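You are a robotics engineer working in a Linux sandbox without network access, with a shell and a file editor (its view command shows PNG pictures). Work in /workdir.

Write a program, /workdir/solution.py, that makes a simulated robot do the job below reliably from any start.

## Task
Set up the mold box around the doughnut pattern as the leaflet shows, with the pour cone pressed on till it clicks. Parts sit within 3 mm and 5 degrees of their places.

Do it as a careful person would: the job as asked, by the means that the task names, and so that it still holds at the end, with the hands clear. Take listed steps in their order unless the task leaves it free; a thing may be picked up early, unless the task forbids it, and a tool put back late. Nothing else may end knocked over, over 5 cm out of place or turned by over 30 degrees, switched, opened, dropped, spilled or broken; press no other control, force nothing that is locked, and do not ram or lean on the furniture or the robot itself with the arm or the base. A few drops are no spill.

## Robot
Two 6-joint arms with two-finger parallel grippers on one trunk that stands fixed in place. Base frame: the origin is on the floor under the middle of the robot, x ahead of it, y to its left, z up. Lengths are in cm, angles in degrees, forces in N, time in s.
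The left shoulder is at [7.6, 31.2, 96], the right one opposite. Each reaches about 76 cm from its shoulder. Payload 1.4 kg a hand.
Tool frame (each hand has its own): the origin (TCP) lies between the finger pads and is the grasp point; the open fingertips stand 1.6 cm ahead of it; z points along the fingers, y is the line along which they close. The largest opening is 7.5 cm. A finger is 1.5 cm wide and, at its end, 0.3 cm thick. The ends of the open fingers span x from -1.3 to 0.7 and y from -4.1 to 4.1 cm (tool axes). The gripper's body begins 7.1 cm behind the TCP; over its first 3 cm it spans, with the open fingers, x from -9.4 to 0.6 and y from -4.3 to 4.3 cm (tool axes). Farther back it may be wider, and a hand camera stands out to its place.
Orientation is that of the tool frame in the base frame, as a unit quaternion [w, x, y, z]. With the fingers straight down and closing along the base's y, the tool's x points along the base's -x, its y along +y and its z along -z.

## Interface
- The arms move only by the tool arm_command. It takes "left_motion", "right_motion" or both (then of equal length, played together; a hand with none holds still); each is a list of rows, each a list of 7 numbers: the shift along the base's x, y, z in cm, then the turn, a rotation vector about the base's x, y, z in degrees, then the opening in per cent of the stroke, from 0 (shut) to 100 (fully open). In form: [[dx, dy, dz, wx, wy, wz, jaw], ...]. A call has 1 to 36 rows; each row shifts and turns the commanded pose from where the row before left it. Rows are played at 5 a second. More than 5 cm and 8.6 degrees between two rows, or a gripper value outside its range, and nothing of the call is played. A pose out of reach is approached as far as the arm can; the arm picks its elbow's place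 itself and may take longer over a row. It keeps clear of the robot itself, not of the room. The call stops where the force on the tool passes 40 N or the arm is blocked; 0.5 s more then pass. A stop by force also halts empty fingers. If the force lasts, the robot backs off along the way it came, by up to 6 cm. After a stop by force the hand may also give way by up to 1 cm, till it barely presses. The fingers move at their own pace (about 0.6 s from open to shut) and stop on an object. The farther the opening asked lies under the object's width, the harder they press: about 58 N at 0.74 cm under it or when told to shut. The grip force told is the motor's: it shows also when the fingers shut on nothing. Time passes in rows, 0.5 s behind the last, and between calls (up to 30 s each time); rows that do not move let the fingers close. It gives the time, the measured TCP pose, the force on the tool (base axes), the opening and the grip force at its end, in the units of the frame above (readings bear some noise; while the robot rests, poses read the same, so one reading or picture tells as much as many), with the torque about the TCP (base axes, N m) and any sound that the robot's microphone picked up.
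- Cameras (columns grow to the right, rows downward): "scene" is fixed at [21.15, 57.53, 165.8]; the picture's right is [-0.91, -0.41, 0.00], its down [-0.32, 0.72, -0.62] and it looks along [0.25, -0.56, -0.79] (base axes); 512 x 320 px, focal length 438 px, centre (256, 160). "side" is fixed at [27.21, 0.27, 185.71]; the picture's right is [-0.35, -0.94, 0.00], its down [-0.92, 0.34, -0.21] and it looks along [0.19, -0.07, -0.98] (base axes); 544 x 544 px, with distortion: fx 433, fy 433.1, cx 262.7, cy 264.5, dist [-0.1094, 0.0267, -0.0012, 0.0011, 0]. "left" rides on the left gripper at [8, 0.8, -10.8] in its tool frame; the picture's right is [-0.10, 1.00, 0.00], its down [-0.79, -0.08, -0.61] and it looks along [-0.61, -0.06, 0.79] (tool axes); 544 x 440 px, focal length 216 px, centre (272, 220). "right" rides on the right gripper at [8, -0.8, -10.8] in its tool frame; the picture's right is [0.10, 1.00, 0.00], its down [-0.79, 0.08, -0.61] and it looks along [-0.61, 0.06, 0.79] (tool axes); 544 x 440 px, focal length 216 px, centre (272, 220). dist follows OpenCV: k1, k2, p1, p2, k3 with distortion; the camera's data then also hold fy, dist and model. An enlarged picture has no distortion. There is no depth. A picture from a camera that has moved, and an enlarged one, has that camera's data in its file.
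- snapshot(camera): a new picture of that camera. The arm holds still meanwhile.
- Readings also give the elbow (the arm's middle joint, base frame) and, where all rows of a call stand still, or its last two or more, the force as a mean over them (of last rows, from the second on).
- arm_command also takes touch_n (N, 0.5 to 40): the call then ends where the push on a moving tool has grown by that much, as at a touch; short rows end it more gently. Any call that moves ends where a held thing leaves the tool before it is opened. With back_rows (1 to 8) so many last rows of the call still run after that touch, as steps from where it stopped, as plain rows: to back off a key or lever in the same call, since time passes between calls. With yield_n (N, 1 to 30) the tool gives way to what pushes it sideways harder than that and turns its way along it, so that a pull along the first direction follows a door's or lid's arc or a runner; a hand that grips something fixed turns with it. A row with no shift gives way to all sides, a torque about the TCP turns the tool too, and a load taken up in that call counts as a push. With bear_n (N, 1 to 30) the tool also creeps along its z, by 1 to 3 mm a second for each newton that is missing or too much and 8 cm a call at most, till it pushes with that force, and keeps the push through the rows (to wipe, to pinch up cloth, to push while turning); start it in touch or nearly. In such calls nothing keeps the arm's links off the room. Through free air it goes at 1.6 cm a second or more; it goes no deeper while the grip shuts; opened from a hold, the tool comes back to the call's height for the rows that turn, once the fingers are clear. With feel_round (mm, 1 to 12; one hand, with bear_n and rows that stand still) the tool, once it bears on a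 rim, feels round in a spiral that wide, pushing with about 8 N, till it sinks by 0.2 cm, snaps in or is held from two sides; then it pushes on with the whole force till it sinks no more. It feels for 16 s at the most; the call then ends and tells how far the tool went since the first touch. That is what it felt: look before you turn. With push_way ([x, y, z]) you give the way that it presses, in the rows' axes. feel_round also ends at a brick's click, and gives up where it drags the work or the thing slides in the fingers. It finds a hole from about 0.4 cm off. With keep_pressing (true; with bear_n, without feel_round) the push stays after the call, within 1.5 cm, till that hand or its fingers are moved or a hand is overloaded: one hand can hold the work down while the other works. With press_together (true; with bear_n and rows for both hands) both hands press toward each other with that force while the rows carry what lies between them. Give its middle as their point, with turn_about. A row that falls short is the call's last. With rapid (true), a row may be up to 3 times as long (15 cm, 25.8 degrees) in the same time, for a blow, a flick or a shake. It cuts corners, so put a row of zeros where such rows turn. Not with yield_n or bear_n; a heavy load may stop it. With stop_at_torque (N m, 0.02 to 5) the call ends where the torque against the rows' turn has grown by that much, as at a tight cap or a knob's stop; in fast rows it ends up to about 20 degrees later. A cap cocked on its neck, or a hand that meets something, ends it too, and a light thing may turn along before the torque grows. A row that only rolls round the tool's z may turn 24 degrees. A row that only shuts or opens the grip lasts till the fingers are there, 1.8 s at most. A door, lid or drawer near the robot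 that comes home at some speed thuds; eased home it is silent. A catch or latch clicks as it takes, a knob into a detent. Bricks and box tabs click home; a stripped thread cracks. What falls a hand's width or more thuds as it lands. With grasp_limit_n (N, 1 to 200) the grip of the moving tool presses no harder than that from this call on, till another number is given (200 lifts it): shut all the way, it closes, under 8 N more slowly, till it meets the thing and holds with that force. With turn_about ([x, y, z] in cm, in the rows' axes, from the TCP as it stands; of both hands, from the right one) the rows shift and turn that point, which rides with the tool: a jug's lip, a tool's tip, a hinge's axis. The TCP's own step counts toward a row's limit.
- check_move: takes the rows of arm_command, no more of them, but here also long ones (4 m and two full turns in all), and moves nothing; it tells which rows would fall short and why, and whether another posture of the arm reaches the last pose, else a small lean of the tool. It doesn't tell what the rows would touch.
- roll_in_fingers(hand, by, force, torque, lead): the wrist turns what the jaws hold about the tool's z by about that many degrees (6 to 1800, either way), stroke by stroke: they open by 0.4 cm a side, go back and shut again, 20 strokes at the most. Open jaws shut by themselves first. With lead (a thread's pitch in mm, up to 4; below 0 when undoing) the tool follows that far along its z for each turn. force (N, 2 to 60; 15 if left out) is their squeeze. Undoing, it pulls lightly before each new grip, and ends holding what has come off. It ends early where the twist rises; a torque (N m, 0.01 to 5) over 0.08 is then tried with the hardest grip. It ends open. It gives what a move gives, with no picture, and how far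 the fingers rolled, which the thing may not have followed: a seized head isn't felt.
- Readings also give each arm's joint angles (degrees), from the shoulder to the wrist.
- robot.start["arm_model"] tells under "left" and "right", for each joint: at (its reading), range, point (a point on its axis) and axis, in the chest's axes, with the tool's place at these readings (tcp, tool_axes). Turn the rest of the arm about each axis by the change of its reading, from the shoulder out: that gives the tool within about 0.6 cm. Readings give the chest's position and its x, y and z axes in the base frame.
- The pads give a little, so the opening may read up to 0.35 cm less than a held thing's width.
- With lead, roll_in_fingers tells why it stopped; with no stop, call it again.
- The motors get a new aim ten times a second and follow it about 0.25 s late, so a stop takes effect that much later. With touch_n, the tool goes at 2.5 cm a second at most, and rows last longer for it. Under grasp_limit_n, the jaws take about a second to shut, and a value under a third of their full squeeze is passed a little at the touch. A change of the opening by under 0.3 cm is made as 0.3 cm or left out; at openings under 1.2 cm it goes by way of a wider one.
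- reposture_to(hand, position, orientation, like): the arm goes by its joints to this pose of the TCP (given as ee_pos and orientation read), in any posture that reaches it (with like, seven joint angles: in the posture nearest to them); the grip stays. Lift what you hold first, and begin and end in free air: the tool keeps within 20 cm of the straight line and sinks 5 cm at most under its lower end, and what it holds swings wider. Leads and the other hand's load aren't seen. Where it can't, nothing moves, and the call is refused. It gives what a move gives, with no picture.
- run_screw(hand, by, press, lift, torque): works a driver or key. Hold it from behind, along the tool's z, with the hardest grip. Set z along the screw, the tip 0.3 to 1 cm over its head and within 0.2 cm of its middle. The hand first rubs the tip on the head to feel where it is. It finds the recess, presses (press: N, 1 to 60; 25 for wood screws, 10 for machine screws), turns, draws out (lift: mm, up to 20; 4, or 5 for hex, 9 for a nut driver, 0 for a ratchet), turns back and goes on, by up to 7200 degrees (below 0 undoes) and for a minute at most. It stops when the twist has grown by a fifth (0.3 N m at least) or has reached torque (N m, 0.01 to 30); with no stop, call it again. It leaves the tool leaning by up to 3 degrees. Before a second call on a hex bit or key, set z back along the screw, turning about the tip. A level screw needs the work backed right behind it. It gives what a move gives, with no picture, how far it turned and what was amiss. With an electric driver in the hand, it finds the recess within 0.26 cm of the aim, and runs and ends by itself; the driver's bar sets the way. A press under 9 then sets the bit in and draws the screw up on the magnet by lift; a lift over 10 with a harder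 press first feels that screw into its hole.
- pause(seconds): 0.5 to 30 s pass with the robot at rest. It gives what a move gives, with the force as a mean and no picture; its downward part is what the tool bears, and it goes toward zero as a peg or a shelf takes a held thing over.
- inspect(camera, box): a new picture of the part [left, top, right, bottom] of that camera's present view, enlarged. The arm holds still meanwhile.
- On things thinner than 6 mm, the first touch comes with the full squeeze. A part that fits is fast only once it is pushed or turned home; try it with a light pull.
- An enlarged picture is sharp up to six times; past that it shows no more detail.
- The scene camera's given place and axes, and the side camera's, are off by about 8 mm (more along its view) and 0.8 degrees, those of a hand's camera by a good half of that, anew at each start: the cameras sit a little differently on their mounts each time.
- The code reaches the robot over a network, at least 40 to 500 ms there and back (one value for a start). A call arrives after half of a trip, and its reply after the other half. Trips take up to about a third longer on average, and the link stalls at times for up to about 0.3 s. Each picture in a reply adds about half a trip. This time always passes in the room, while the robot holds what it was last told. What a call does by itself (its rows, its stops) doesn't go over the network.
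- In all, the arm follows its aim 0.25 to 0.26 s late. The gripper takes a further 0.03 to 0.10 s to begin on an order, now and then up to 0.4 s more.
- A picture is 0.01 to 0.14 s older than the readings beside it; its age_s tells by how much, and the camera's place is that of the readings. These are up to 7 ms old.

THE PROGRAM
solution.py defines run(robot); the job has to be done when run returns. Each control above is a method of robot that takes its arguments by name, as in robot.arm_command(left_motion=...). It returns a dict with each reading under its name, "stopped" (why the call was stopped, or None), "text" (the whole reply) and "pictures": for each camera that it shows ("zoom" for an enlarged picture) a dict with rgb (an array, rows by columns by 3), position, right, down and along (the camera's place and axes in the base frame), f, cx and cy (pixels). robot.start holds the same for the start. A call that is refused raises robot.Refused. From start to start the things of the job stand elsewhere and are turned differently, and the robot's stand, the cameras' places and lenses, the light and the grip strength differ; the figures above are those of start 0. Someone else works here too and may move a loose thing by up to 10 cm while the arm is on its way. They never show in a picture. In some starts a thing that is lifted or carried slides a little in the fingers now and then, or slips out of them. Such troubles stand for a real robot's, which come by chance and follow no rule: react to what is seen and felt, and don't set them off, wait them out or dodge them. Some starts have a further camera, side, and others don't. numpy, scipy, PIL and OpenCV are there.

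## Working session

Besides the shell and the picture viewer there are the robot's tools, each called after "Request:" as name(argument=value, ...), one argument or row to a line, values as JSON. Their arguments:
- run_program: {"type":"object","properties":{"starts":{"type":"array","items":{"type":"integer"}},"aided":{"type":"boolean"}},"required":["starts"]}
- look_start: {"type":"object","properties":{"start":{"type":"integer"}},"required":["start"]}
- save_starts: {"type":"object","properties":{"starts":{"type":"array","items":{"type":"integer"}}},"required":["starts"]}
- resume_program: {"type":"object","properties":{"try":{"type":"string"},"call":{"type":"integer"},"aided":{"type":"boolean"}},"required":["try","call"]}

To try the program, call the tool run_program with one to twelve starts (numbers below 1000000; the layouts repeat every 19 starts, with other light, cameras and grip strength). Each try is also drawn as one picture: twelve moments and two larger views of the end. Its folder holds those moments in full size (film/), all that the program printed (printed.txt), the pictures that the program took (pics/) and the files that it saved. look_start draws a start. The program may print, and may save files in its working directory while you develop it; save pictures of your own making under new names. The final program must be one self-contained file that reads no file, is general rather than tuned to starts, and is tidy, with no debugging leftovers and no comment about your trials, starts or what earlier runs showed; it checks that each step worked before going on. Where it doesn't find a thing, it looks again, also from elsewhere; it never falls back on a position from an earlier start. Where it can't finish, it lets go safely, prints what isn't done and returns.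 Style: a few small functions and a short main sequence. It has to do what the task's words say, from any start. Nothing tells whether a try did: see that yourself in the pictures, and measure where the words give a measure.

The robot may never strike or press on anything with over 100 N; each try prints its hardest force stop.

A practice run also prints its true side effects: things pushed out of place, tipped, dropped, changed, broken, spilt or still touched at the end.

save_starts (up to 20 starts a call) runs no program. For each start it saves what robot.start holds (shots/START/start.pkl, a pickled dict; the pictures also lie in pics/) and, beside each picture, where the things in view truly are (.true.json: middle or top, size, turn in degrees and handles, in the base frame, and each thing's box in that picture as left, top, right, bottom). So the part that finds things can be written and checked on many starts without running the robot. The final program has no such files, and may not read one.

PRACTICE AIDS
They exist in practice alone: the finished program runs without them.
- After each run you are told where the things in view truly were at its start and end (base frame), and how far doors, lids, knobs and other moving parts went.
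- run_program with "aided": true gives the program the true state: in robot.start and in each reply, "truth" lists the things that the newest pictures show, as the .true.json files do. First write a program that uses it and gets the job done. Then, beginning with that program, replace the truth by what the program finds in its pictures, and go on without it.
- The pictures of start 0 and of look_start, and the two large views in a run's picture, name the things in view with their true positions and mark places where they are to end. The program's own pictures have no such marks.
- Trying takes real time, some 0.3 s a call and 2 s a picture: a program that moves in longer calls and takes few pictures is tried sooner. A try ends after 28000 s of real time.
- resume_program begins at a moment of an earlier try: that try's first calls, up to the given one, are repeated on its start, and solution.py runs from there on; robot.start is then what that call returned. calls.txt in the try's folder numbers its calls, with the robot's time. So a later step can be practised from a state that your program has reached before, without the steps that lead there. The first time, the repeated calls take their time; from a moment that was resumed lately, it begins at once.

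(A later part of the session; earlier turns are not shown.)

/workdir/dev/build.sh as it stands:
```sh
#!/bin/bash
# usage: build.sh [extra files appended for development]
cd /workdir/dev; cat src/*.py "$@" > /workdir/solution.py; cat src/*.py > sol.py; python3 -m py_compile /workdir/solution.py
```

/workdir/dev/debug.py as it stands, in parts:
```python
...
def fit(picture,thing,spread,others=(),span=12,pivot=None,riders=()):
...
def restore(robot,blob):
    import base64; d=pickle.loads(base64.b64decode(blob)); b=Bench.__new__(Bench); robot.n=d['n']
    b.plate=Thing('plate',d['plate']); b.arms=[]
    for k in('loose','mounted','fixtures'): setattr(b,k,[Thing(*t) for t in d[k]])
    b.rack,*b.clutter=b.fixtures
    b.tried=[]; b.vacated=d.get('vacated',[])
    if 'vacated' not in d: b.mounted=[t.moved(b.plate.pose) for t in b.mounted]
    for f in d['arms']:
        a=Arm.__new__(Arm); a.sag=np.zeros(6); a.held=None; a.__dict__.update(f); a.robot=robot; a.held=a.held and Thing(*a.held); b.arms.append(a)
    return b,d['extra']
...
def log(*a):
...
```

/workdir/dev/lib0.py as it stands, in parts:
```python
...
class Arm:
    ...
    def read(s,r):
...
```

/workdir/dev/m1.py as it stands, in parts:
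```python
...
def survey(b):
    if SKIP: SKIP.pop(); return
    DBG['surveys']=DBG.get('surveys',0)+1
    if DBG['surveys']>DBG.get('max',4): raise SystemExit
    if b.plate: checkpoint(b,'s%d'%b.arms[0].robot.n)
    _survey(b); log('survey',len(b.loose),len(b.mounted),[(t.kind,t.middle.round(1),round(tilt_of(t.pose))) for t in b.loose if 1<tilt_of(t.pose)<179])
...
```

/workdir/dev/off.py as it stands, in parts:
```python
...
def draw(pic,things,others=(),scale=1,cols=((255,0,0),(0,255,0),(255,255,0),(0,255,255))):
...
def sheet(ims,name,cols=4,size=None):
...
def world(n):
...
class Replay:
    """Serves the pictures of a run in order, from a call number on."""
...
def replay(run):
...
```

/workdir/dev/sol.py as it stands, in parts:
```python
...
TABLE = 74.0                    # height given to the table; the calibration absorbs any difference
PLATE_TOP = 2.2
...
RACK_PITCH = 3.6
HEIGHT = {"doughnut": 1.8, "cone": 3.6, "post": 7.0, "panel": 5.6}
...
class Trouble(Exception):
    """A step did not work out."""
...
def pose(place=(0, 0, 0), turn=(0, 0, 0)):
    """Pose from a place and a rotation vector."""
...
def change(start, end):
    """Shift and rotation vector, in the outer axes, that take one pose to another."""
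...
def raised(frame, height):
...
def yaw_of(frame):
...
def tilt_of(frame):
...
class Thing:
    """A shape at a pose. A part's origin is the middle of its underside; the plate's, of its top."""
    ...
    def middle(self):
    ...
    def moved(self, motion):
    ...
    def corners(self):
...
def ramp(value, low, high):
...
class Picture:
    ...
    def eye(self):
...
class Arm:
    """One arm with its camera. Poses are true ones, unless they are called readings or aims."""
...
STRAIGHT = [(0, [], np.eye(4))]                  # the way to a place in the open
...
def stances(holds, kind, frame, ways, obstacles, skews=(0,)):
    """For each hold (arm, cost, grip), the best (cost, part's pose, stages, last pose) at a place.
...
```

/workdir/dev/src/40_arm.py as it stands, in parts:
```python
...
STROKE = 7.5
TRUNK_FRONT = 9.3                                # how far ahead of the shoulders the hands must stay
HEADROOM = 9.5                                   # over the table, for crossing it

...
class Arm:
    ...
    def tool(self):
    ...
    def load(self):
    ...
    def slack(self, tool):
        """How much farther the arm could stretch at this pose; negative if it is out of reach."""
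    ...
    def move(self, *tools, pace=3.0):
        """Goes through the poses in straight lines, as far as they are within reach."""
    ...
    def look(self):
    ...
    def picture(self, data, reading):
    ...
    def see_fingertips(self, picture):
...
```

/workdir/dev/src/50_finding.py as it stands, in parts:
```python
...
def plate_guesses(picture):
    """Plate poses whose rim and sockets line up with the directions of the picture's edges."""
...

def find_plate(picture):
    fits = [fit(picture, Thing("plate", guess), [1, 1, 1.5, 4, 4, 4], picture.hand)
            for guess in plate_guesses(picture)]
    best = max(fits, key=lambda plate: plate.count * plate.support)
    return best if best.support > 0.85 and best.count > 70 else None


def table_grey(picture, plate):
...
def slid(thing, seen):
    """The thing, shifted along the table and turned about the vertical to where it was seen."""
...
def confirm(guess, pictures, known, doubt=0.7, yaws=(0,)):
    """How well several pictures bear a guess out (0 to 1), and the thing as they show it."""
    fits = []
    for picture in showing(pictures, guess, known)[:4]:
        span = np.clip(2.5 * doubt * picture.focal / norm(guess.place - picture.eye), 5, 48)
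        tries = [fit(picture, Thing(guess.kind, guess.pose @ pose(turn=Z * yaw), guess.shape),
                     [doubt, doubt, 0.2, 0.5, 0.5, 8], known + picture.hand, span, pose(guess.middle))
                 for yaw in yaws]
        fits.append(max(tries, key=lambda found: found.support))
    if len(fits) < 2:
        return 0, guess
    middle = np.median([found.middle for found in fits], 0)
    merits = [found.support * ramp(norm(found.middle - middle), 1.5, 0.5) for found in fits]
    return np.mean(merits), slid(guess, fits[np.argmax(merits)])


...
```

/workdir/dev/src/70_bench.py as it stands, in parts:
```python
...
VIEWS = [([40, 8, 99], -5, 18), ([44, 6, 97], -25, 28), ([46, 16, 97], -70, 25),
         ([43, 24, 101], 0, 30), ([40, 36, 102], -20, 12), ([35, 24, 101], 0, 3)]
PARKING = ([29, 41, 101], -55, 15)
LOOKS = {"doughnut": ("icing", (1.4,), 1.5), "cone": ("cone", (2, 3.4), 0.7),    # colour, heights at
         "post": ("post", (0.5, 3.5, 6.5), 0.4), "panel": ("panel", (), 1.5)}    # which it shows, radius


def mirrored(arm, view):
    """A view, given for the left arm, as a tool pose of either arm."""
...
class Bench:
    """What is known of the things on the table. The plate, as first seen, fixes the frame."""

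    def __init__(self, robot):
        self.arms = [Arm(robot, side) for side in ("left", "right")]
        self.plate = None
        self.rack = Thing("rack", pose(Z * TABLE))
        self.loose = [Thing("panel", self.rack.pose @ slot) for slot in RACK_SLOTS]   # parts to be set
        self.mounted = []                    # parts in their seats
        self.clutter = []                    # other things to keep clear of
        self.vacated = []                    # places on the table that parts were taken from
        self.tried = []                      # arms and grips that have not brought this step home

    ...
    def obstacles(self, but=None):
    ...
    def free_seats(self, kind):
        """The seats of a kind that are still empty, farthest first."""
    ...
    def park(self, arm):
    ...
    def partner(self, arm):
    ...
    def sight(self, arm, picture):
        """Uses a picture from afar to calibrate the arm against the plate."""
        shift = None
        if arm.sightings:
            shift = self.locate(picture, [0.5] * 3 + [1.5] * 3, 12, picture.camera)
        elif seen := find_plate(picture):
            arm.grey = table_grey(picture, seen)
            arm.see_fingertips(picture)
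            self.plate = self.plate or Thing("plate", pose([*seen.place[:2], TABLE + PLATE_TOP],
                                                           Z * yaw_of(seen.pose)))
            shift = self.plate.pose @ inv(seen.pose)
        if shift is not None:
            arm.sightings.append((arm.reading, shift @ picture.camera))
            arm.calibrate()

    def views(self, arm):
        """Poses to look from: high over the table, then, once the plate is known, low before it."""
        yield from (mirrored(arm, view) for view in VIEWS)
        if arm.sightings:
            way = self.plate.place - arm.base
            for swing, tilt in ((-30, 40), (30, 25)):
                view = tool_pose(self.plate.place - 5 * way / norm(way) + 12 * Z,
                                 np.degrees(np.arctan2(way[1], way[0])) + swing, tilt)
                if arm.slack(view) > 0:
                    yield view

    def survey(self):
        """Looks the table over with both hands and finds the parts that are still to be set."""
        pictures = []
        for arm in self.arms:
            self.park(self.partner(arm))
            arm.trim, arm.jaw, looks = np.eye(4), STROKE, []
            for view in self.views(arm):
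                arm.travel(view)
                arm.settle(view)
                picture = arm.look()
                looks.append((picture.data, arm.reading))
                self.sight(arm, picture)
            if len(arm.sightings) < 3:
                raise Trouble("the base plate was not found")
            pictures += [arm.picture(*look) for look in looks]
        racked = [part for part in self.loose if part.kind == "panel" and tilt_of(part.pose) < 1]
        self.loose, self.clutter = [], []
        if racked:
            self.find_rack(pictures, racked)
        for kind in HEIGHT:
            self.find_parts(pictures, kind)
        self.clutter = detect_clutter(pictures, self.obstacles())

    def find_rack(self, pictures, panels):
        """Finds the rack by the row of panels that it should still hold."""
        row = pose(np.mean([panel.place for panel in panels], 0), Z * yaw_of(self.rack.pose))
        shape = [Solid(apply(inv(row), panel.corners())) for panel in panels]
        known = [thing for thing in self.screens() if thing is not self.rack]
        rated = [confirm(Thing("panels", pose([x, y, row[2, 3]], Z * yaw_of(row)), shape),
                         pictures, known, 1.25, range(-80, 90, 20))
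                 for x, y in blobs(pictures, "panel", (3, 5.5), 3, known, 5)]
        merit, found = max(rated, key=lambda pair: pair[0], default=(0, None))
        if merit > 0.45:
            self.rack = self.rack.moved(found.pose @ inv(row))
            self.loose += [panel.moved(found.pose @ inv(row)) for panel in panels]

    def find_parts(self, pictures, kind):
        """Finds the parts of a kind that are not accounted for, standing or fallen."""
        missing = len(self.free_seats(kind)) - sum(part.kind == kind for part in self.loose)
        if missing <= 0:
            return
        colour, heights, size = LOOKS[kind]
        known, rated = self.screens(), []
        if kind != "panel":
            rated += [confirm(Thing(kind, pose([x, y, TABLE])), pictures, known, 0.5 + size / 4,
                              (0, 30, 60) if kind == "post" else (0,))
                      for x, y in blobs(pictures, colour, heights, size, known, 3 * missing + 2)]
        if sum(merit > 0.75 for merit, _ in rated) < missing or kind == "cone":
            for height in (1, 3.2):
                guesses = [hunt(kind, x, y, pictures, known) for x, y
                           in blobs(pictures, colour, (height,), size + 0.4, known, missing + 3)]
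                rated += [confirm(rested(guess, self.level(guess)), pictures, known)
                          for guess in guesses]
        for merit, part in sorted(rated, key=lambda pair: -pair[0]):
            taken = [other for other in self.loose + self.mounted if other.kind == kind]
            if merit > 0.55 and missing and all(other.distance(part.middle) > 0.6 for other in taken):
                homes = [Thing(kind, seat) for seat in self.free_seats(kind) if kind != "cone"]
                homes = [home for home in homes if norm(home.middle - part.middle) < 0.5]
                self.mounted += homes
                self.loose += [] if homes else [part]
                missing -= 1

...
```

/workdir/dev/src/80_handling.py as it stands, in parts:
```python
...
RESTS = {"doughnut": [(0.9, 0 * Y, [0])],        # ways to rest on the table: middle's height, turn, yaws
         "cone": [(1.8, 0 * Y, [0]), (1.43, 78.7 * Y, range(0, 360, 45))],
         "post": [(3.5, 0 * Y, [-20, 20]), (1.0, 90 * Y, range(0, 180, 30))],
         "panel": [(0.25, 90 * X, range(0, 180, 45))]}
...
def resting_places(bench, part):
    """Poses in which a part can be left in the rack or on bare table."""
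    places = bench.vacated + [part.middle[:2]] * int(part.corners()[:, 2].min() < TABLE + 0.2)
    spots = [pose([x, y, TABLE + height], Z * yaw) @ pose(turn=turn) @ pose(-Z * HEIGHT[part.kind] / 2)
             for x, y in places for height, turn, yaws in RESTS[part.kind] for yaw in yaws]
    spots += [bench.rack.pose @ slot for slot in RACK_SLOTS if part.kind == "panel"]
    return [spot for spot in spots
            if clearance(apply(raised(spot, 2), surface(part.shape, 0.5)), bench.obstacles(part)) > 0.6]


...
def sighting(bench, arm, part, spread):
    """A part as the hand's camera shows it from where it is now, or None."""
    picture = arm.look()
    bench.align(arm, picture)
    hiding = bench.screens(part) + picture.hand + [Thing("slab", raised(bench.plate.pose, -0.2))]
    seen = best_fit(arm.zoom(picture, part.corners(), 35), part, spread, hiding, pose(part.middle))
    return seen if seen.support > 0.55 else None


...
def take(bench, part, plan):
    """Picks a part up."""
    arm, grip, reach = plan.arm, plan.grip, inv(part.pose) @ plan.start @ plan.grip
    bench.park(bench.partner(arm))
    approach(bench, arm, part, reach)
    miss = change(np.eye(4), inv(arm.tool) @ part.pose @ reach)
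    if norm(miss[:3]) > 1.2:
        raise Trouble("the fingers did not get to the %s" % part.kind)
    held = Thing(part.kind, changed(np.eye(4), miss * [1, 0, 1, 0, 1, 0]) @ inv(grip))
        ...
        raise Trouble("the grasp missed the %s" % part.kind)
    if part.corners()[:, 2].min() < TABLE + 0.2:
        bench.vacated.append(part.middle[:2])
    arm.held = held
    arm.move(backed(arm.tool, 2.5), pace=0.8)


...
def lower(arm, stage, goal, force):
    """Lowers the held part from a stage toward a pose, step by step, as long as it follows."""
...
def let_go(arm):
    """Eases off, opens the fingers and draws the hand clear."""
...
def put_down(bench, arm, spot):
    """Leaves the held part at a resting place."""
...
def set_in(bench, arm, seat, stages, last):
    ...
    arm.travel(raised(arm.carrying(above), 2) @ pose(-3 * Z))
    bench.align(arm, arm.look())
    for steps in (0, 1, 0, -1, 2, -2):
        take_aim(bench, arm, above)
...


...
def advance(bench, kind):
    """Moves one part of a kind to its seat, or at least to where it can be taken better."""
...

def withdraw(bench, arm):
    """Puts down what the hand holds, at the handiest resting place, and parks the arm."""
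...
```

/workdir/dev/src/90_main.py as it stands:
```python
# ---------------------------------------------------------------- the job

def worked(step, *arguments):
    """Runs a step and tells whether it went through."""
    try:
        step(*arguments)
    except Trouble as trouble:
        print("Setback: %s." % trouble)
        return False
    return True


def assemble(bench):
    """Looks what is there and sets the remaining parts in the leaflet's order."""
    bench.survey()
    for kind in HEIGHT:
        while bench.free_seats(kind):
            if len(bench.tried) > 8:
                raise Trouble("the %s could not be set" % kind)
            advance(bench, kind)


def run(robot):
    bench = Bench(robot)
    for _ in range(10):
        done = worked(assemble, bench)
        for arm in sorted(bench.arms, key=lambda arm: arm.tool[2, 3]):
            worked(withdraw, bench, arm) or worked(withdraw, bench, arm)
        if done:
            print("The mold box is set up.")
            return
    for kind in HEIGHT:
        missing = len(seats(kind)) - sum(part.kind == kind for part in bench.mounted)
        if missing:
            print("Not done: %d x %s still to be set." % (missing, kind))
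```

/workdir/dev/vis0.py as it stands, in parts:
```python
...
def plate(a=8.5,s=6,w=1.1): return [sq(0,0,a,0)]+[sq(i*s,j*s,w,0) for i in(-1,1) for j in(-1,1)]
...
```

Request:
resume_program(
  try="041_start55",
  call=499,
)

```text
start 55: the program crashed; ended at 1308 s after 1 calls; force stops 0; side effects: none; picture: runs/042_start55/film.png
truly, at the start (base frame, cm): doughnut pattern middle [50.2, -15.2, 74.9], turned -172.0 degrees; corner post middle [66.6, 2.5, 77.5], turned 157.0 degrees; corner post middle [63.1, 17.6, 77.5], turned 38.0 degrees; corner post middle [43.2, -15.4, 77.5], turned -112.0 degrees; corner post middle [40.1, -21.3, 77.5], turned 128.0 degrees; mold panel middle [49.2, 30.5, 77.3], turned 29.0 degrees; mold panel middle [50.9, 27.4, 77.3], turned 29.0 degrees; mold panel middle [52.6, 24.2, 77.3], turned 29.0 degrees; mold panel middle [54.4, 21.1, 77.3], turned 29.0 degrees; pour cone middle [58.2, -15.4, 75.8], turned -82.0 degrees; letter c block middle [41.8, -43.5, 75.6], turned -90.0 degrees; letter a block middle [41.8, -36.0, 75.6], turned -90.0 degrees; letter t block middle [50.3, -43.5, 75.6], turned -90.0 degrees; letter m block middle [50.3, -36.0, 75.6], turned -90.0 degrees; display sign middle [49.8, 61.2, 83.5], turned 180.0 degrees; tube lid middle [40.8, 71.0, 74.7], turned 180.0 degrees
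truly, at the end (base frame, cm): doughnut pattern middle [52.7, 5.4, 77.1], turned -118.0 degrees; corner post middle [58.8, -0.5, 78.3], turned -180.0 degrees; corner post middle [61.6, 19.4, 75.0], turned 44.0 degrees; corner post middle [43.2, -15.4, 77.5], turned -112.0 degrees; corner post middle [60.9, 46.0, 75.0], turned -155.0 degrees; mold panel middle [50.3, 31.1, 77.3], turned 34.0 degrees; mold panel middle [50.5, 26.9, 77.3], turned 33.0 degrees; mold panel middle [52.3, 23.8, 77.3], turned 33.0 degrees; mold panel middle [54.2, 20.8, 77.3], turned 33.0 degrees; pour cone middle [52.8, 5.5, 79.8], turned -67.0 degrees; letter c block middle [41.8, -43.5, 75.6], turned -90.0 degrees; letter a block middle [41.8, -36.0, 75.6], turned -90.0 degrees; letter t block middle [50.3, -43.5, 75.6], turned -90.0 degrees; letter m block middle [50.3, -36.0, 75.6], turned -90.0 degrees; slotted block middle [51.2, 25.3, 74.8], turned -57.0 degrees; leaflet middle [85.1, -0.1, 87.3], turned -98.0 degrees
Traceback (most recent call last):
  File "solution.py", line 1519, in run
    a.send=send; a.travel(goal)
                 ~~~~~~~~^^^^^^
  File "solution.py", line 587, in travel
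    if not self.move(*way, tool):
           ~~~~~~~~~^^^^^^^^^^^^
  File "solution.py", line 573, in move
    return self.send(aims, pace * 1.3)
           ~~~~~~~~~^^^^^^^^^^^^^^^^^^
  File "solution.py", line 1517, in send
    real(aims[k:k+2],pace,rest=0); print(k+2,a.aim[:3,3],a.reading[:3,3],a.force,tail(a)[:0]); robot.snapshot(camera='scene'); robot.snapshot(camera='left')
    ~~~~^^^^^^^^^^^^^^^^^^^^^^^^^
  File "solution.py", line 1492, in send
    r=_send(s,*a,**k); SENDS.append((s.side,s.base,s.aim,s.reading,s.force,np.array(s.reply[s.side+'_wrist_torque']),s.reply[s.side+'_joint angles'],s.sag.copy())); pickle.dump(SENDS,open('sends.pkl','wb')); return r
  File "solution.py", line 560, in send
    raise Trouble("the %s slipped out of the fingers" % kind)
<run_path>.Trouble: the post slipped out of the fingers
```

```bash
cd /workdir/dev; python3 - <<'E'
def sub(p,a,b):
    s=open(p).read(); assert s.count(a)==1,(p,a,s.count(a)); open(p,'w').write(s.replace(a,b))
sub('src/40_arm.py','HEADROOM = 9.5                                   #','HEADROOM = 12.5                                  #')
sub('src/50_finding.py','''def find_plate(picture):
    fits = [fit(picture, Thing("plate", guess), [1, 1, 1.5, 4, 4, 4], picture.hand)
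            for guess in plate_guesses(picture)]
    best = max(fits, key=lambda plate: plate.count * plate.support)
    return best if best.support > 0.85 and best.count > 70 else None
''','''def find_plate(picture, plate, parts):
    """The plate with these parts on it, wherever in the picture it is now, or None."""
    fits = []
    for guess in [plate.pose] + plate_guesses(picture):
        guess = guess @ pose(turn=Z * 90 * round((yaw_of(plate.pose) - yaw_of(guess)) / 90))
        fits.append(fit(picture, Thing("plate", guess), [1, 1, 1.5, 4, 4, 4], picture.hand,
                        riders=[part.moved(guess @ inv(plate.pose)) for part in parts]))
    best = max(fits, key=lambda found: found.count * found.support)
    return best if best.support > (0.7 if parts else 0.85) and best.count > 70 else None
''')
sub('src/70_bench.py','''    """What is known of the things on the table. The plate, as first seen, fixes the frame."""
''','''    """What is known of the things on the table. The plate, as last surveyed, fixes the frame."""
''')
sub('src/70_bench.py','''        self.plate = None
''','''        self.surveys = 0
        self.plate = Thing("plate", pose(Z * TABLE))
''')
sub('src/70_bench.py','''        elif seen := find_plate(picture):
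            arm.grey = table_grey(picture, seen)
            arm.see_fingertips(picture)
            self.plate = self.plate or Thing("plate", pose([*seen.place[:2], TABLE + PLATE_TOP],
                                                           Z * yaw_of(seen.pose)))
            shift''','''        elif seen := find_plate(picture, self.plate, self.mounted):
            arm.grey = table_grey(picture, seen)
            arm.see_fingertips(picture)
            if not self.partner(arm).sightings:
                level = pose([*seen.place[:2], TABLE + PLATE_TOP], Z * yaw_of(seen.pose))
                self.plate, *self.mounted = (thing.moved(level @ inv(self.plate.pose))
                                             for thing in [self.plate, *self.mounted])
            shift''')
sub('src/70_bench.py','''        """Poses to look from: high over the table, then, once the plate is known, low before it."""
        yield from (mirrored(arm, view) for view in VIEWS)
''','''        """Poses to look from: high over the table, then, once the plate is known, low before it.

        The high ones differ from survey to survey, so that nothing stays hidden.
        """
        shift, turn = DETOURS[self.surveys % len(DETOURS)]
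        for place, heading, tilt in VIEWS:
            view = mirrored(arm, (np.add(place, shift), heading + turn, tilt))
            yield view if arm.slack(view) > 0 else mirrored(arm, (place, heading, tilt))
''')
sub('src/70_bench.py','''PARKING =''','''DETOURS = [((0, 0, 0), 0), ((0, 0, 0), 0), ((7, 2, -3), -12), ((-3, -4, 0), 12)]
PARKING =''')
sub('src/70_bench.py','''        pictures = []
        for arm in self.arms:
            self.park(self.partner(arm))
            arm.trim, arm.jaw, looks = np.eye(4), STROKE, []
''','''        pictures = []
        for arm in self.arms:
            arm.trim, arm.sightings = np.eye(4), []
        for arm in self.arms:
            self.park(self.partner(arm))
            arm.jaw, looks = STROKE, []
''')
sub('src/70_bench.py','''            if len(arm.sightings) < 3:
                raise Trouble("the base plate was not found")
            pictures += [arm.picture(*look) for look in looks]
''','''            pictures += [arm.picture(*look) for look in looks]
        self.surveys += 1
        if min(len(arm.sightings) for arm in self.arms) < 3:
            raise Trouble("the base plate was not found")
''')
sub('src/80_handling.py','''    places = bench.vacated + [part.middle[:2]] * int(part.corners()[:, 2].min() < TABLE + 0.2)
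    spots = [pose([x, y, TABLE + height], Z * yaw) @ pose(turn=turn) @ pose(-Z * HEIGHT[part.kind] / 2)
             for x, y in places for height, turn, yaws in RESTS[part.kind] for yaw in yaws]
''','''    spots = [pose([x, y, TABLE + height], Z * yaw) @ pose(turn=turn) @ pose(-Z * HEIGHT[part.kind] / 2)
             for x, y in bench.vacated + [part.middle[:2]]
             for height, turn, yaws in RESTS[part.kind] for yaw in yaws]
''')
sub('src/80_handling.py','''    if part.corners()[:, 2].min() < TABLE + 0.2:
        bench.vacated.append(part.middle[:2])
''','''    bench.vacated.append(part.middle[:2])
''')
sub('src/80_handling.py','''    bench.align(arm, arm.look())
    for steps''','''    picture = arm.look()
    if not (bench.align(arm, picture) or bench.align(arm, picture, 0.9)):
        raise Trouble("the base plate is not where it was")
    for steps''')
s=open('src/80_handling.py').read(); i=s.index('def withdraw')
s=s[:i]+'''def put_back(bench, arm):
    """Leaves the held part at the handiest resting place."""
    part, hold = arm.load[0], [(arm, 0, inv(arm.held.pose))]
    arm.move(raised(arm.tool, 2), pace=0.6)
    rated = [stances(hold, part.kind, spot, STRAIGHT, bench.obstacles())[0]
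             for spot in resting_places(bench, part)]
    cost, spot, *_ = min(rated, key=lambda stance: stance[0], default=(np.inf, None))
    if cost == np.inf:
        raise Trouble("there is no place to leave the %s" % part.kind)
    put_down(bench, arm, spot)


def withdraw(bench, arm):
    """Sets down whatever is still in the fingers, right below them, and parks the arm."""
    for part in arm.load:
        lower(arm, (0, part.pose, 0 * Z), raised(part.pose, TABLE - part.corners()[:, 2].min()), 1)
    if arm.jaw == 0:
        let_go(arm)
    bench.park(arm)


'''
open('src/80_handling.py','w').write(s)
open('src/90_main.py','w').write('''# ---------------------------------------------------------------- the job

ROUNDS = 10                      # how often to look afresh after a setback
ATTEMPTS = 8                     # how often to pick parts up for one seat


def worked(step, *arguments):
    """Runs a step and tells whether it went through."""
    try:
        step(*arguments)
    except Trouble as trouble:
        print("Setback: %s." % trouble)
        return False
    return True


def assemble(bench):
    """Looks what is there and sets the remaining parts in the leaflet's order."""
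    bench.survey()
    for kind in HEIGHT:
        while bench.free_seats(kind):
            if len(bench.tried) >= ATTEMPTS:
                raise Trouble("the %s could not be set" % kind)
            advance(bench, kind)


def clear_hands(bench):
    for arm in sorted(bench.arms, key=lambda arm: arm.tool[2, 3]):
        if arm.held:
            worked(put_back, bench, arm)
        worked(withdraw, bench, arm) or worked(withdraw, bench, arm)


def run(robot):
    bench = Bench(robot)
    for _ in range(ROUNDS):
        done = worked(assemble, bench)
        clear_hands(bench)
        if done or len(bench.tried) >= ATTEMPTS:
            break
    left = ["%d x %s" % (len(bench.free_seats(kind)), kind) for kind in HEIGHT if bench.free_seats(kind)]
    print("Not done. Still to be set: %s." % ", ".join(left) if left else "The mold box is set up.")
''')
sub('debug.py',"b.tried=[]; b.vacated","b.tried=[]; b.surveys=1; b.vacated")
sub('t23.py',"b.tried=[]; b.vacated","b.tried=[]; b.surveys=1; b.vacated")
sub('m1.py',"if b.plate: checkpoint","if b.surveys: checkpoint")
open('m2.py','a').write('''_align=Bench.align
def align(b,arm,picture,doubt=0.3):
    t=arm.tool; r=_align(b,arm,picture,doubt)
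    import sys; who=sys._getframe(1).f_code.co_name
    if who!='sighting' or not r: log('    align',who,doubt,r and change(t,arm.tool).round(1))
    return r
Bench.align=align
''')
E
./build.sh; cat t22.py t25.py
```

```text
from off import *
import sys,re
for run in sys.argv[1:]:
    t0=time.time(); b=replay(run); b.survey(); n=int(run.split('start')[1])%19
    P,L,rack,_=world(n); s=''
    for t in L:
        c=[x for x in b.loose if x.kind==t.kind]
        d=min((x.place[:2]-b.plate.place[:2]-(t.place[:2]-P[:2,3]) for x in c),key=norm) if c else np.array([99,99])
        s+=' %s%.1f'%(t.kind[:2],norm(d))
    print(run,len(b.loose),s,'%.0fs'%(time.time()-t0))
from t23 import *
import sys
def resurvey(run,ck,show=True):
    b=load_ck(run,ck); n=pickle.load(open(f'/workdir/runs/{run}/ck_{ck}.pkl','rb'))['n']
    calls=[l.split() for l in open(f'/workdir/runs/{run}/calls.txt')]
    skip=sum(c[-1] in('snapshot','inspect') for c in calls[:n])
    R=Replay(run); R.files=R.files[skip:]
    sol.Arm.travel=sol.Arm.settle=lambda *a,**k:None
    for a in b.arms: a.robot=R; a.gap=7.5; a.held=None
    keep={}
    _fp=sol.Bench.find_parts
    def fp(s,pics,kind): keep['p']=pics; _fp(s,pics,kind)
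    sol.Bench.find_parts=fp
    t0=time.time(); b.survey(); sol.Bench.find_parts=_fp
    odd=[t for t in b.loose if tilt_of(t.pose)>1]
    print(run,'%.0fs'%(time.time()-t0),len(b.loose),len(b.mounted),[(t.kind,(t.middle-b.plate.place).round(1),round(tilt_of(t.pose)),t.pose[:3,2].round(2)) for t in odd])
    ims=[]
    for t in odd:
        for p in showing(keep['p'],t,b.screens(t))[:4]:
            im=draw(p,[t],p.hand,3); u=(p.project(t.middle)*3).astype(int); u=np.clip(u,180,np.array(im.shape[1::-1])-180); ims.append(im[u[1]-180:u[1]+180,u[0]-180:u[0]+180])
    return b,ims
if __name__=='__main__':
    _c=sol.confirm
    def confirm(g,*a):
        r=_c(g,*a)
        if os.environ.get('V'): print('   ',g.kind,g.middle.round(1),round(tilt_of(g.pose)),'%.2f'%r[0])
        return r
    sol.confirm=confirm; ims=[]
    for a in sys.argv[1:]: ims+=resurvey(*a.split(':'))[1]
    if ims: sheet(ims,'a',4)
```

```bash
cd /workdir/dev; export OMP_NUM_THREADS=1; sed -i 's/                level = pose(\[\*seen/                flat = pose([*seen/; s/thing.moved(level @ inv/thing.moved(flat @ inv/' src/70_bench.py; ./build.sh
python3 - <<'E'
p='t25.py'; s=open(p).read()
s=s.replace("R=Replay(run); R.files=R.files[skip:]","R=Replay(run); R.files=R.files[skip-(sum(c[-1] in('snapshot','inspect') for c in calls)-len(R.files)):]")
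s=s.replace("print(run,'%.0fs'%(time.time()-t0),","print(run,'%.0fs'%(time.time()-t0),b.plate.place,round(yaw_of(b.plate.pose)),[len(a.sightings) for a in b.arms],")
open(p,'w').write(s)
E
ls ../runs/035_start41/pics | head -30 | tr '\n' ' '; echo
(python3 t22.py 035_start38 035_start41 035_start42 035_start43 035_start45 035_start46 > /tmp/a.txt 2>&1 &  python3 t22.py 035_start47 035_start49 035_start50 035_start52 035_start54 035_start55 > /tmp/b.txt 2>&1; wait); sleep 20; cat /tmp/a.txt /tmp/b.txt
```

```text
000_left.json 000_left.png 000_right.json 000_right.png 000_scene.json 000_scene.png 000_side.json 000_side.png 005_left.json 005_left.png 006_zoom.json 006_zoom.png 012_left.json 012_left.png 019_left.json 019_left.png 026_left.json 026_left.png 031_left.json 031_left.png 035_left.json 035_left.png 042_left.json 042_left.png 049_left.json 049_left.png 056_right.json 056_right.png 057_zoom.json 057_zoom.png 
035_start38 10  do1.4 po0.3 po0.7 po0.9 po0.8 pa1.3 pa1.2 pa1.1 pa1.0 co0.7 24s
035_start41 10  do2.9 po1.1 po1.7 po1.0 po2.4 pa2.2 pa2.0 pa1.7 pa1.5 co2.5 23s
035_start42 10  do0.7 po0.2 po0.2 po0.2 po0.2 pa0.3 pa0.4 pa0.3 pa0.4 co0.4 22s
035_start43 10  do0.8 po1.4 po0.6 po1.0 po0.8 pa1.4 pa1.2 pa1.1 pa1.0 co1.2 23s
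035_start45 7  do1.2 po0.9 po1.0 po1.1 po0.7 pa10.7 pa7.1 pa3.6 pa0.4 co0.8 30s
035_start46 10  do2.5 po1.3 po1.5 po1.1 po1.9 pa1.5 pa1.4 pa1.2 pa1.1 co1.4 23s
035_start47 10  do0.6 po1.0 po0.9 po1.0 po1.2 pa1.1 pa0.9 pa0.7 pa0.6 co0.5 21s
035_start49 10  do0.6 po0.6 po0.5 po0.3 po0.8 pa0.4 pa0.4 pa0.4 pa0.4 co0.2 22s
035_start50 10  do0.3 po0.1 po0.2 po0.2 po0.2 pa0.3 pa0.2 pa0.2 pa0.2 co0.2 22s
035_start52 10  do0.9 po2.5 po0.9 po1.1 po2.0 pa1.6 pa1.3 pa1.2 pa1.0 co2.2 25s
035_start54 10  do1.0 po1.7 po1.2 po1.0 po1.5 pa1.5 pa1.3 pa1.2 pa1.0 co1.3 20s
035_start55 10  do0.2 po0.1 po0.3 po0.2 po0.3 pa0.2 pa0.3 pa0.2 pa0.3 co0.2 22s
```

```bash
cd /workdir/dev; export OMP_NUM_THREADS=1; cat > t22.py <<'E'
from off import *
import sys,re
from multiprocessing import Pool
_c=sol.confirm; LOG=[]
def confirm(g,*a):
    r=_c(g,*a); LOG.append((g.kind,r[0],r[1]))
    if os.environ.get('V'): print('   ',g.kind,g.middle.round(1),round(tilt_of(g.pose)),'%.2f'%r[0],r[1].middle.round(1),round(yaw_of(r[1].pose)))
    return r
sol.confirm=confirm
def go(run):
    t0=time.time(); LOG.clear(); b=replay(run); b.survey(); n=int(run.split('start')[1])%19
    P,L,rack,_=world(n); s=''; M=P@inv(b.plate.pose)
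    for t in L:
        c=[x.moved(M) for x in b.loose if x.kind==t.kind]
        d=min((x.place[:2]-t.place[:2] for x in c),key=norm) if c else np.array([99,99])
        s+=' %s%.1f'%(t.kind[:2],norm(d))
    m=''
    for k in('panels','doughnut','cone','post'):
        T=[rack.place] if k=='panels' else [t.middle for t in L if t.kind==k]
        g=[(min(norm(x.moved(M).middle[:2]-t[:2]) for t in T),v) for kk,v,x in LOG if kk==k]
        m+=' %s %.2f/%.2f'%(k[:3],min(max([v for kk,v,x in LOG if kk==k and norm(x.moved(M).middle[:2]-t[:2])<1.5],default=0) for t in T),max([v for d,v in g if d>3],default=0))
    return f'{run} {len(b.loose)} {[len(a.sightings) for a in b.arms]}{s} |{m} %.0fs'%(time.time()-t0)
if __name__=='__main__':
    for t in (Pool(2).imap if len(sys.argv)>2 else map)(go,sys.argv[1:]): print(t)
E
V=1 python3 t22.py 035_start45 | grep -v -E "^ +(post|cone|dough)"; python3 -c "
from off import *
print([ (t.place,yaw_of(t.pose)) for t in world(7)[1] if t.kind=='panel'])"
```

```text
    panels [37.8 24.  74.5] 0 0.00 [37.3 26.5 74.5] 25
    panels [38.  32.5 74.5] 0 0.20 [37.3 30.5 74.5] 26
    panels [72.5 -8.  74.5] 0 0.06 [72.2 -6.9 74.5] 58
    panels [71.5  1.8 74.5] 0 0.04 [71.3  2.5 74.5] 41
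    panels [30.5 28.5 74.5] 0 0.14 [30.7 27.5 74.5] 23
    panel [38.8 22.9 77. ] 144 0.60 [38.6 23.1 77. ] -158
    panel [38.6 24.2 76.7] 60 0.24 [39.  23.7 76.7] -153
    panel [32.8 28.2 77.6] 32 0.27 [32.2 27.9 77.6] 107
    panel [39.  24.9 76.3] 86 0.23 [38.6 24.2 76.3] 44
    panel [34.1 24.9 77.6] 31 0.30 [34.4 25.  77.6] -71
    panel [71.  -3.2 78.7] 60 0.24 [70.7 -2.9 78.7] 81
    panel [41.  28.4 77.7] 27 0.21 [41.5 28.1 77.7] 110
    panel [37.3 24.6 78. ] 15 0.30 [37.6 25.  78. ] -116
    panel [40.9 25.3 78.4] 54 0.12 [40.5 25.8 78.4] -99
    panel [38.8 25.1 76.9] 77 0.24 [39.4 24.6 76.9] -139
    panel [34.5 25.1 77.8] 31 0.13 [34.1 25.6 77.8] 113
    panel [31.7 31.7 75.9] 143 0.26 [31.5 31.8 75.9] 102
    panel [70.8 -8.  78.6] 84 0.22 [70.9 -8.1 78.6] 5
    panel [70.4  2.9 78.7] 93 0.22 [70.2  2.9 78.7] 16
035_start45 7 [8, 8] do0.1 po0.2 po0.2 po0.3 po0.2 pa10.7 pa7.1 pa3.6 pa0.1 co0.3 | pan 0.00/0.20 dou 0.91/0.11 con 1.00/0.63 pos 0.67/0.30 33s
[(array([33.9, 31. , 74.5]), np.float64(26.999999999999993)), (array([35.5, 27.8, 74.5]), np.float64(26.999999999999993)), (array([37.1, 24.6, 74.5]), np.float64(26.999999999999993)), (array([38.8, 21.4, 74.5]), np.float64(26.999999999999993))]
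```

```bash
cd /workdir/dev; export OMP_NUM_THREADS=1; cat > t30.py <<'E'
from off import *
import sys
_f=sol.fit; ims=[]; cur={}
def fit(p,t,*a,**k):
    r=_f(p,t,*a,**k)
    if t.kind=='panels': cur.setdefault((round(t.place[0]),round(t.place[1]),id(p)),[]).append((r,p))
    return r
sol.fit=fit
sol.Bench.find_parts=lambda *a:None
b=replay(sys.argv[1]); b.survey()
for k,v in list(cur.items())[:8]:
    r,p=max(v,key=lambda x:x[0].support); print(k[:2],r.place,round(yaw_of(r.pose)),'%.2f %d'%(r.support,r.count),[round(x[0].support,2) for x in v]); ims.append(draw(p,[r],p.hand))
sheet(ims,'a',4,(408,330))
E
python3 t30.py 035_start45
```

```text
(38, 24) [37.27 26.52 74.5 ] 25 0.67 179 [np.float64(0.19), np.float64(0.19), np.float64(0.13), np.float64(0.13), np.float64(0.16), np.float64(0.67), np.float64(0.54), np.float64(0.11), np.float64(0.15)]
(38, 24) [38.72 23.29 74.49] 25 0.60 105 [np.float64(0.08), np.float64(0.1), np.float64(0.08), np.float64(0.09), np.float64(0.59), np.float64(0.6), np.float64(0.59), np.float64(0.12), np.float64(0.08)]
(38, 24) [37.48 27.47 74.6 ] 24 0.66 43 [np.float64(0.05), np.float64(0.22), np.float64(0.19), np.float64(0.26), np.float64(0.2), np.float64(0.66), np.float64(0.27), np.float64(0.12), np.float64(0.12)]
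(38, 24) [38.72 23.39 74.47] 25 0.49 43 [np.float64(0.04), np.float64(0.32), np.float64(0.2), np.float64(0.19), np.float64(0.19), np.float64(0.49), np.float64(0.24), np.float64(0.13), np.float64(0.12)]
(38, 32) [37.28 30.51 74.5 ] 26 0.34 89 [np.float64(0.12), np.float64(0.06), np.float64(0.1), np.float64(0.12), np.float64(0.12), np.float64(0.34), np.float64(0.34), np.float64(0.08), np.float64(0.11)]
(38, 32) [38.48 31.04 74.5 ] 25 0.26 69 [np.float64(0.02), np.float64(0.02), np.float64(0.1), np.float64(0.12), np.float64(0.14), np.float64(0.26), np.float64(0.25), np.float64(0.04), np.float64(0.1)]
(38, 32) [37.69 28.12 74.31] 23 0.59 38 [np.float64(0.04), np.float64(0.05), np.float64(0.07), np.float64(0.18), np.float64(0.19), np.float64(0.59), np.float64(0.41), np.float64(0.06), np.float64(0.06)]
(38, 32) [37.73 30.65 74.41] 20 0.31 9 [np.float64(0.06), np.float64(0.08), np.float64(0.0), np.float64(0.14), np.float64(0.21), np.float64(0.31), np.float64(0.05), np.float64(0.1), np.float64(0.06)]
```

View /workdir/pics/a.png

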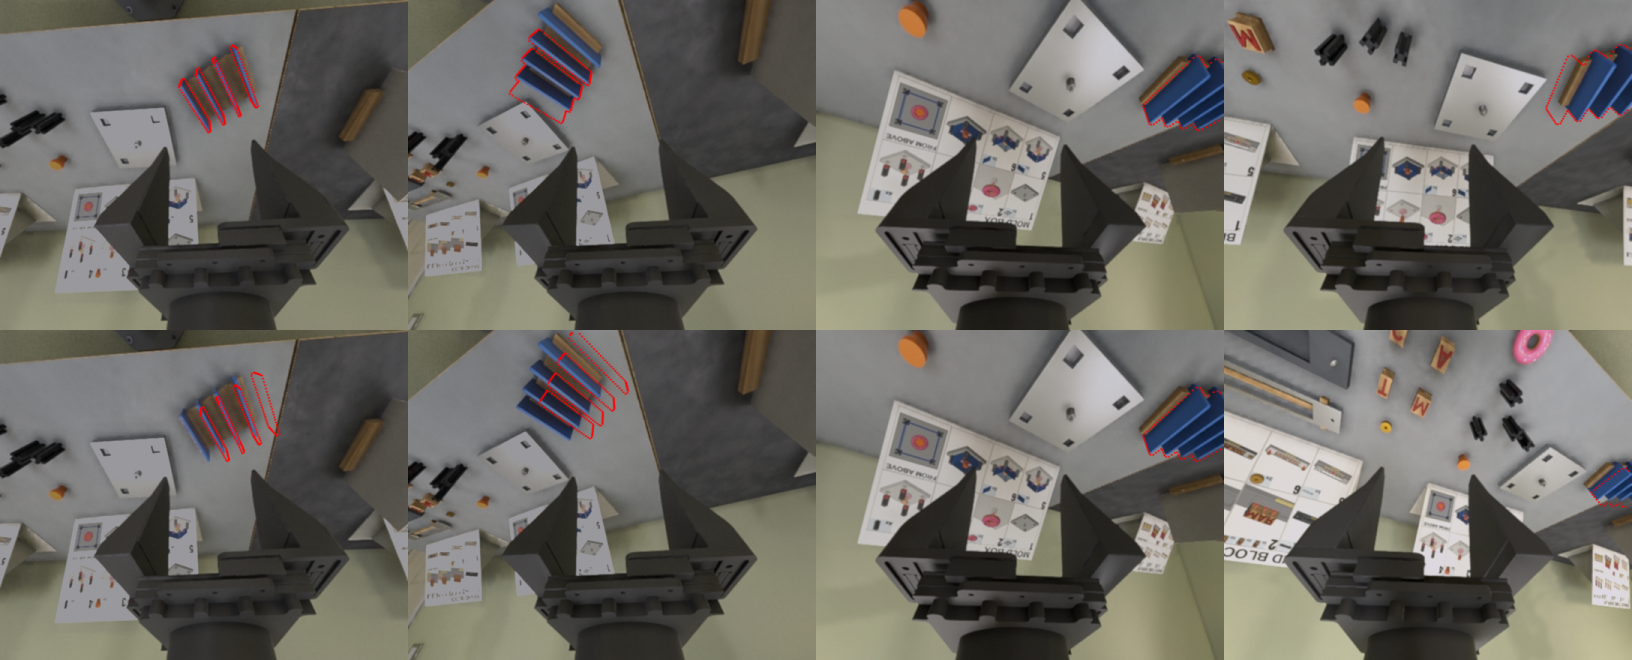

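```bash
cd /workdir/dev; export OMP_NUM_THREADS=1; cat > ed.py <<'E'
def sub(p,a,b):
    p='/workdir/dev/'+p; s=open(p).read(); assert s.count(a)==1,(p,a,s.count(a)); open(p,'w').write(s.replace(a,b))
E
python3 - <<'E'
from ed import sub
sub('src/50_finding.py','''    middle = np.median([found.middle for found in fits], 0)
    merits = [found.support * ramp(norm(found.middle - middle), 1.5, 0.5) for found in fits]
    return np.mean(merits), slid(guess, fits[np.argmax(merits)])
''','''    merits = [np.mean([other.support * ramp(norm(other.middle - found.middle), 2, 0.7)
                       for other in fits]) + 0.01 * found.support for found in fits]
    return max(merits), slid(guess, fits[np.argmax(merits)])
''')
sub('src/70_bench.py','''        merit, found = max(rated, key=lambda pair: pair[0], default=(0, None))
''','''        rated = [confirm(Thing("panels", found.pose @ pose(Y * RACK_PITCH * k), shape), pictures, known, 0.5)
                 for _, found in sorted(rated, key=lambda pair: -pair[0])[:2] for k in (-1, 0, 1)]
        merit, found = max(rated, key=lambda pair: pair[0], default=(0, None))
''')
E
./build.sh; ls ../runs | grep -E "^03[2-5]" | tr '\n' ' '; echo; python3 t22.py $(ls ../runs | grep -E "^03[45]")
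```

```text
032_start8 033_start8 034_start19 034_start20 034_start21 034_start25 034_start34 034_start37 035_start38 035_start41 035_start42 035_start43 035_start45 035_start46 035_start47 035_start49 035_start50 035_start52 035_start54 035_start55 
034_start19 10 [8, 8] do0.3 po0.3 po0.0 po0.1 po0.2 pa0.1 pa0.1 pa0.1 pa0.1 co0.2 | pan 0.80/0.57 dou 0.72/0.28 con 1.00/0.71 pos 0.88/0.23 36s
034_start20 10 [8, 8] do0.1 po0.3 po0.4 po0.1 po0.3 pa0.2 pa0.2 pa0.2 pa0.1 co0.0 | pan 0.77/0.52 dou 0.95/0.16 con 0.93/0.50 pos 0.85/0.16 22s
034_start21 10 [8, 8] do0.2 po0.1 po0.6 po0.4 po0.1 pa0.4 pa0.4 pa0.4 pa0.4 co0.1 | pan 0.88/0.59 dou 1.00/0.11 con 1.01/0.58 pos 0.93/0.32 20s
034_start25 10 [8, 8] do0.2 po0.3 po0.1 po0.1 po0.4 pa0.4 pa0.4 pa0.4 pa0.4 co0.4 | pan 0.80/0.53 dou 0.96/0.01 con 1.00/0.59 pos 0.84/0.35 21s
034_start34 10 [8, 7] do0.2 po0.1 po0.2 po0.3 po0.2 pa0.1 pa0.1 pa0.1 pa0.1 co0.2 | pan 0.85/0.51 dou 1.01/0.11 con 1.01/0.63 pos 0.89/0.38 23s
034_start37 10 [7, 8] do0.2 po0.1 po0.2 po0.1 po0.1 pa0.1 pa0.1 pa0.1 pa0.1 co0.2 | pan 0.80/0.55 dou 0.98/0.03 con 0.95/0.50 pos 0.91/0.35 21s
035_start38 10 [8, 8] do0.1 po0.3 po0.2 po0.1 po0.3 pa0.2 pa0.2 pa0.2 pa0.2 co0.2 | pan 0.80/0.63 dou 0.99/0.04 con 0.99/0.70 pos 0.89/0.21 22s
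035_start41 10 [8, 8] do0.7 po0.5 po0.2 po0.2 po0.1 pa0.1 pa0.2 pa0.1 pa0.1 co0.1 | pan 0.79/0.53 dou 0.95/0.31 con 0.96/0.71 pos 0.86/0.20 20s
035_start42 10 [8, 8] do0.7 po0.1 po0.2 po0.3 po0.2 pa0.3 pa0.3 pa0.3 pa0.4 co0.5 | pan 0.81/0.56 dou 0.93/0.15 con 0.98/0.56 pos 0.88/0.24 22s
035_start43 10 [8, 8] do0.5 po0.2 po0.2 po0.6 po0.3 pa0.1 pa0.1 pa0.2 pa0.2 co0.4 | pan 0.79/0.54 dou 0.98/0.03 con 1.01/0.58 pos 0.91/0.16 23s
035_start45 10 [8, 8] do0.1 po0.2 po0.2 po0.3 po0.2 pa0.1 pa0.0 pa0.1 pa0.0 co0.2 | pan 0.73/0.53 dou 0.92/0.12 con 1.01/0.66 pos 0.70/0.31 30s
035_start46 10 [8, 8] do0.0 po0.3 po0.4 po0.1 po0.4 pa0.1 pa0.1 pa0.1 pa0.2 co0.2 | pan 0.90/0.61 dou 1.01/0.24 con 1.00/0.63 pos 0.92/0.17 23s
035_start47 10 [8, 8] do0.4 po0.3 po0.3 po0.2 po0.4 pa0.2 pa0.2 pa0.2 pa0.2 co0.3 | pan 0.86/0.59 dou 0.91/0.09 con 1.01/0.66 pos 0.95/0.32 22s
035_start49 10 [8, 8] do0.2 po0.2 po0.1 po0.5 po0.1 pa0.3 pa0.3 pa0.3 pa0.3 co0.2 | pan 0.81/0.60 dou 1.01/0.14 con 1.01/0.73 pos 0.94/0.25 21s
035_start50 10 [8, 8] do0.1 po0.1 po0.1 po0.2 po0.0 pa0.0 pa0.0 pa0.0 pa0.1 co0.0 | pan 0.82/0.49 dou 1.01/0.08 con 1.01/0.68 pos 0.92/0.33 23s
035_start52 10 [8, 8] do0.3 po0.1 po0.1 po0.2 po0.1 pa0.1 pa0.1 pa0.0 pa0.1 co0.0 | pan 0.86/0.56 dou 1.00/0.10 con 0.97/0.57 pos 0.92/0.25 23s
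035_start54 10 [8, 8] do0.2 po0.4 po0.2 po0.2 po0.2 pa0.1 pa0.2 pa0.1 pa0.1 co0.1 | pan 0.77/0.51 dou 0.99/0.25 con 0.85/0.58 pos 0.89/0.28 23s
035_start55 10 [8, 8] do0.3 po0.2 po0.3 po0.1 po0.2 pa0.1 pa0.1 pa0.1 pa0.2 co0.2 | pan 0.79/0.53 dou 0.98/0.11 con 1.01/0.59 pos 0.89/0.26 23s
```

```bash
cd /workdir/dev; export OMP_NUM_THREADS=1; python3 - <<'E'
from ed import sub
sub('src/70_bench.py','''LOOKS = {"doughnut": ("icing", (1.4,), 1.5), "cone": ("cone", (2, 3.4), 0.7),    # colour, heights at
         "post": ("post", (0.5, 3.5, 6.5), 0.4), "panel": ("panel", (), 1.5)}    # which it shows, radius
''','''LOOKS = {"doughnut": ("icing", (1.4,), 1.5, 0.55),       # colour, the heights at which it shows on a
         "cone": ("cone", (2, 3.4), 0.7, 0.77),          # standing part, radius, and the merit that
         "post": ("post", (0.5, 3.5, 6.5), 0.4, 0.55),   # sets the part apart from other things
         "panel": ("panel", (), 1.5, 0.5)}
''')
sub('src/70_bench.py','colour, heights, size = LOOKS','colour, heights, size, enough = LOOKS')
sub('src/70_bench.py','if merit > 0.55 and missing','if merit > enough and missing')
E
./build.sh; python3 t25.py 041_start55:s516 041_start55:s408 040_start50:s180 039_start41:s174
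```

```text
Traceback (most recent call last):
  File "/workdir/dev/t25.py", line 29, in <module>
    for a in sys.argv[1:]: ims+=resurvey(*a.split(':'))[1]
                                ~~~~~~~~^^^^^^^^^^^^^^^
  File "/workdir/dev/t25.py", line 14, in resurvey
    t0=time.time(); b.survey(); sol.Bench.find_parts=_fp
                    ~~~~~~~~^^
  File "/workdir/dev/sol.py", line 1096, in survey
    picture = arm.look()
  File "/workdir/dev/sol.py", line 619, in look
    data = self.robot.snapshot(camera=self.side)["pictures"][self.side]
           ~~~~~~~~~~~~~~~~~~~^^^^^^^^^^^^^^^^^^
  File "/workdir/dev/off.py", line 52, in snapshot
    def snapshot(s,camera): return s.serve(camera)
                                   ~~~~~~~^^^^^^^^
  File "/workdir/dev/off.py", line 50, in serve
    while not s.files[0].endswith(name): s.files.pop(0)
              ~~~~~~~^^^
IndexError: list index out of range
```

View /workdir/pics/a.png

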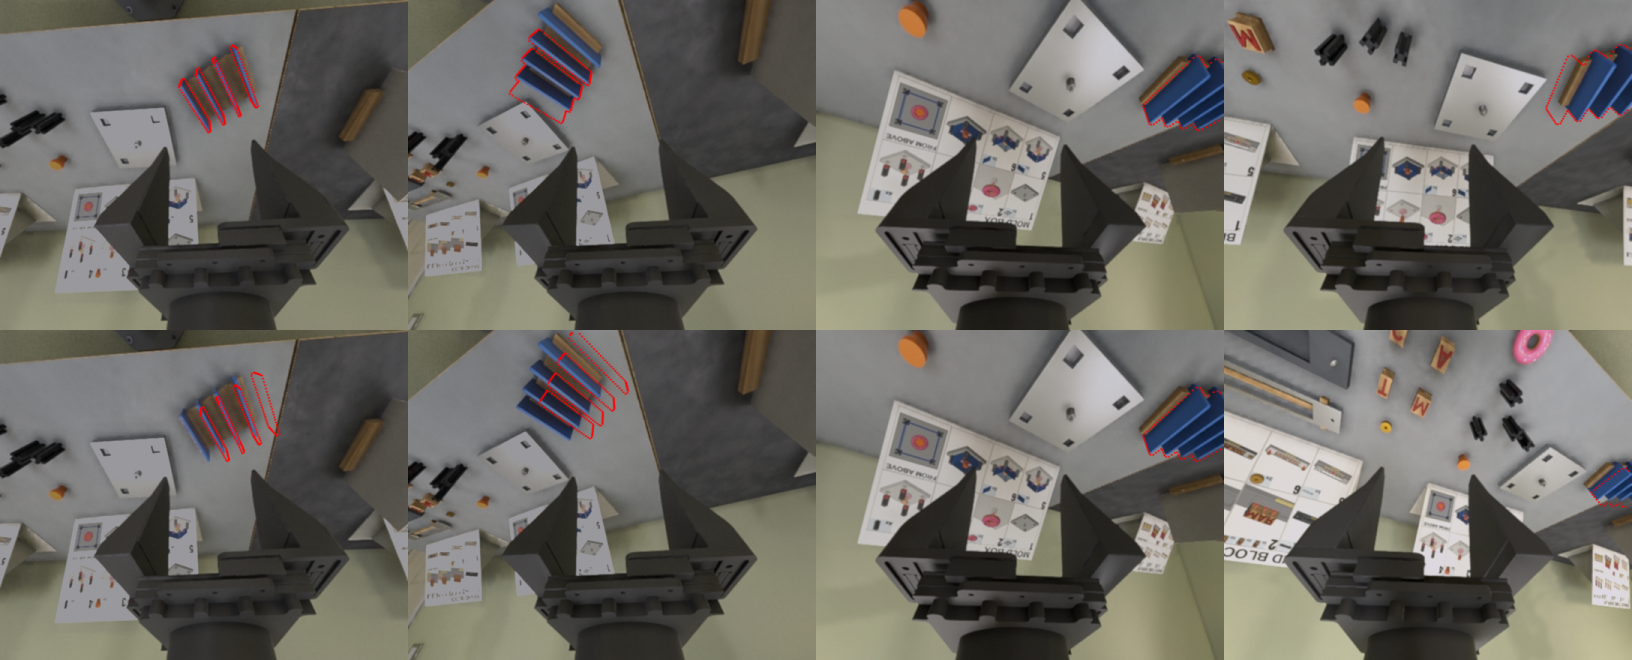

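```bash
cd /workdir/dev; export OMP_NUM_THREADS=1; python3 - <<'E'
from ed import sub
sub('t25.py',"    keep={}\n","    keep={}\n    if int(run[:3])<43: sol.Arm.see_fingertips=lambda *a:None\n")
E
python3 t25.py 041_start55:s516 041_start55:s408 040_start50:s180 039_start41:s174
```

```text
041_start55 23s [39.29 -8.56 76.2 ] -27 [5, 7] 5 5 [('post', array([-2.3, -3.7,  1. ]), 83, array([-0.67,  0.73,  0.13]))]
041_start55 22s [51.39  6.83 76.2 ] 0 [8, 8] 5 5 [('post', array([ 8.7, 13.8, -0.5]), 102, array([ 0.72, -0.66, -0.21]))]
040_start50 22s [48.25  1.71 76.2 ] -1 [8, 8] 9 1 [('cone', array([-17.2, -11. ,  -0.8]), 79, array([ 0.27, -0.94,  0.2 ]))]
039_start41 24s [46.97 -1.45 76.2 ] -4 [8, 8] 7 3 [('post', array([ -3.9, -30.2,  -1.2]), 90, array([ 0.79, -0.62, -0.  ]))]
```

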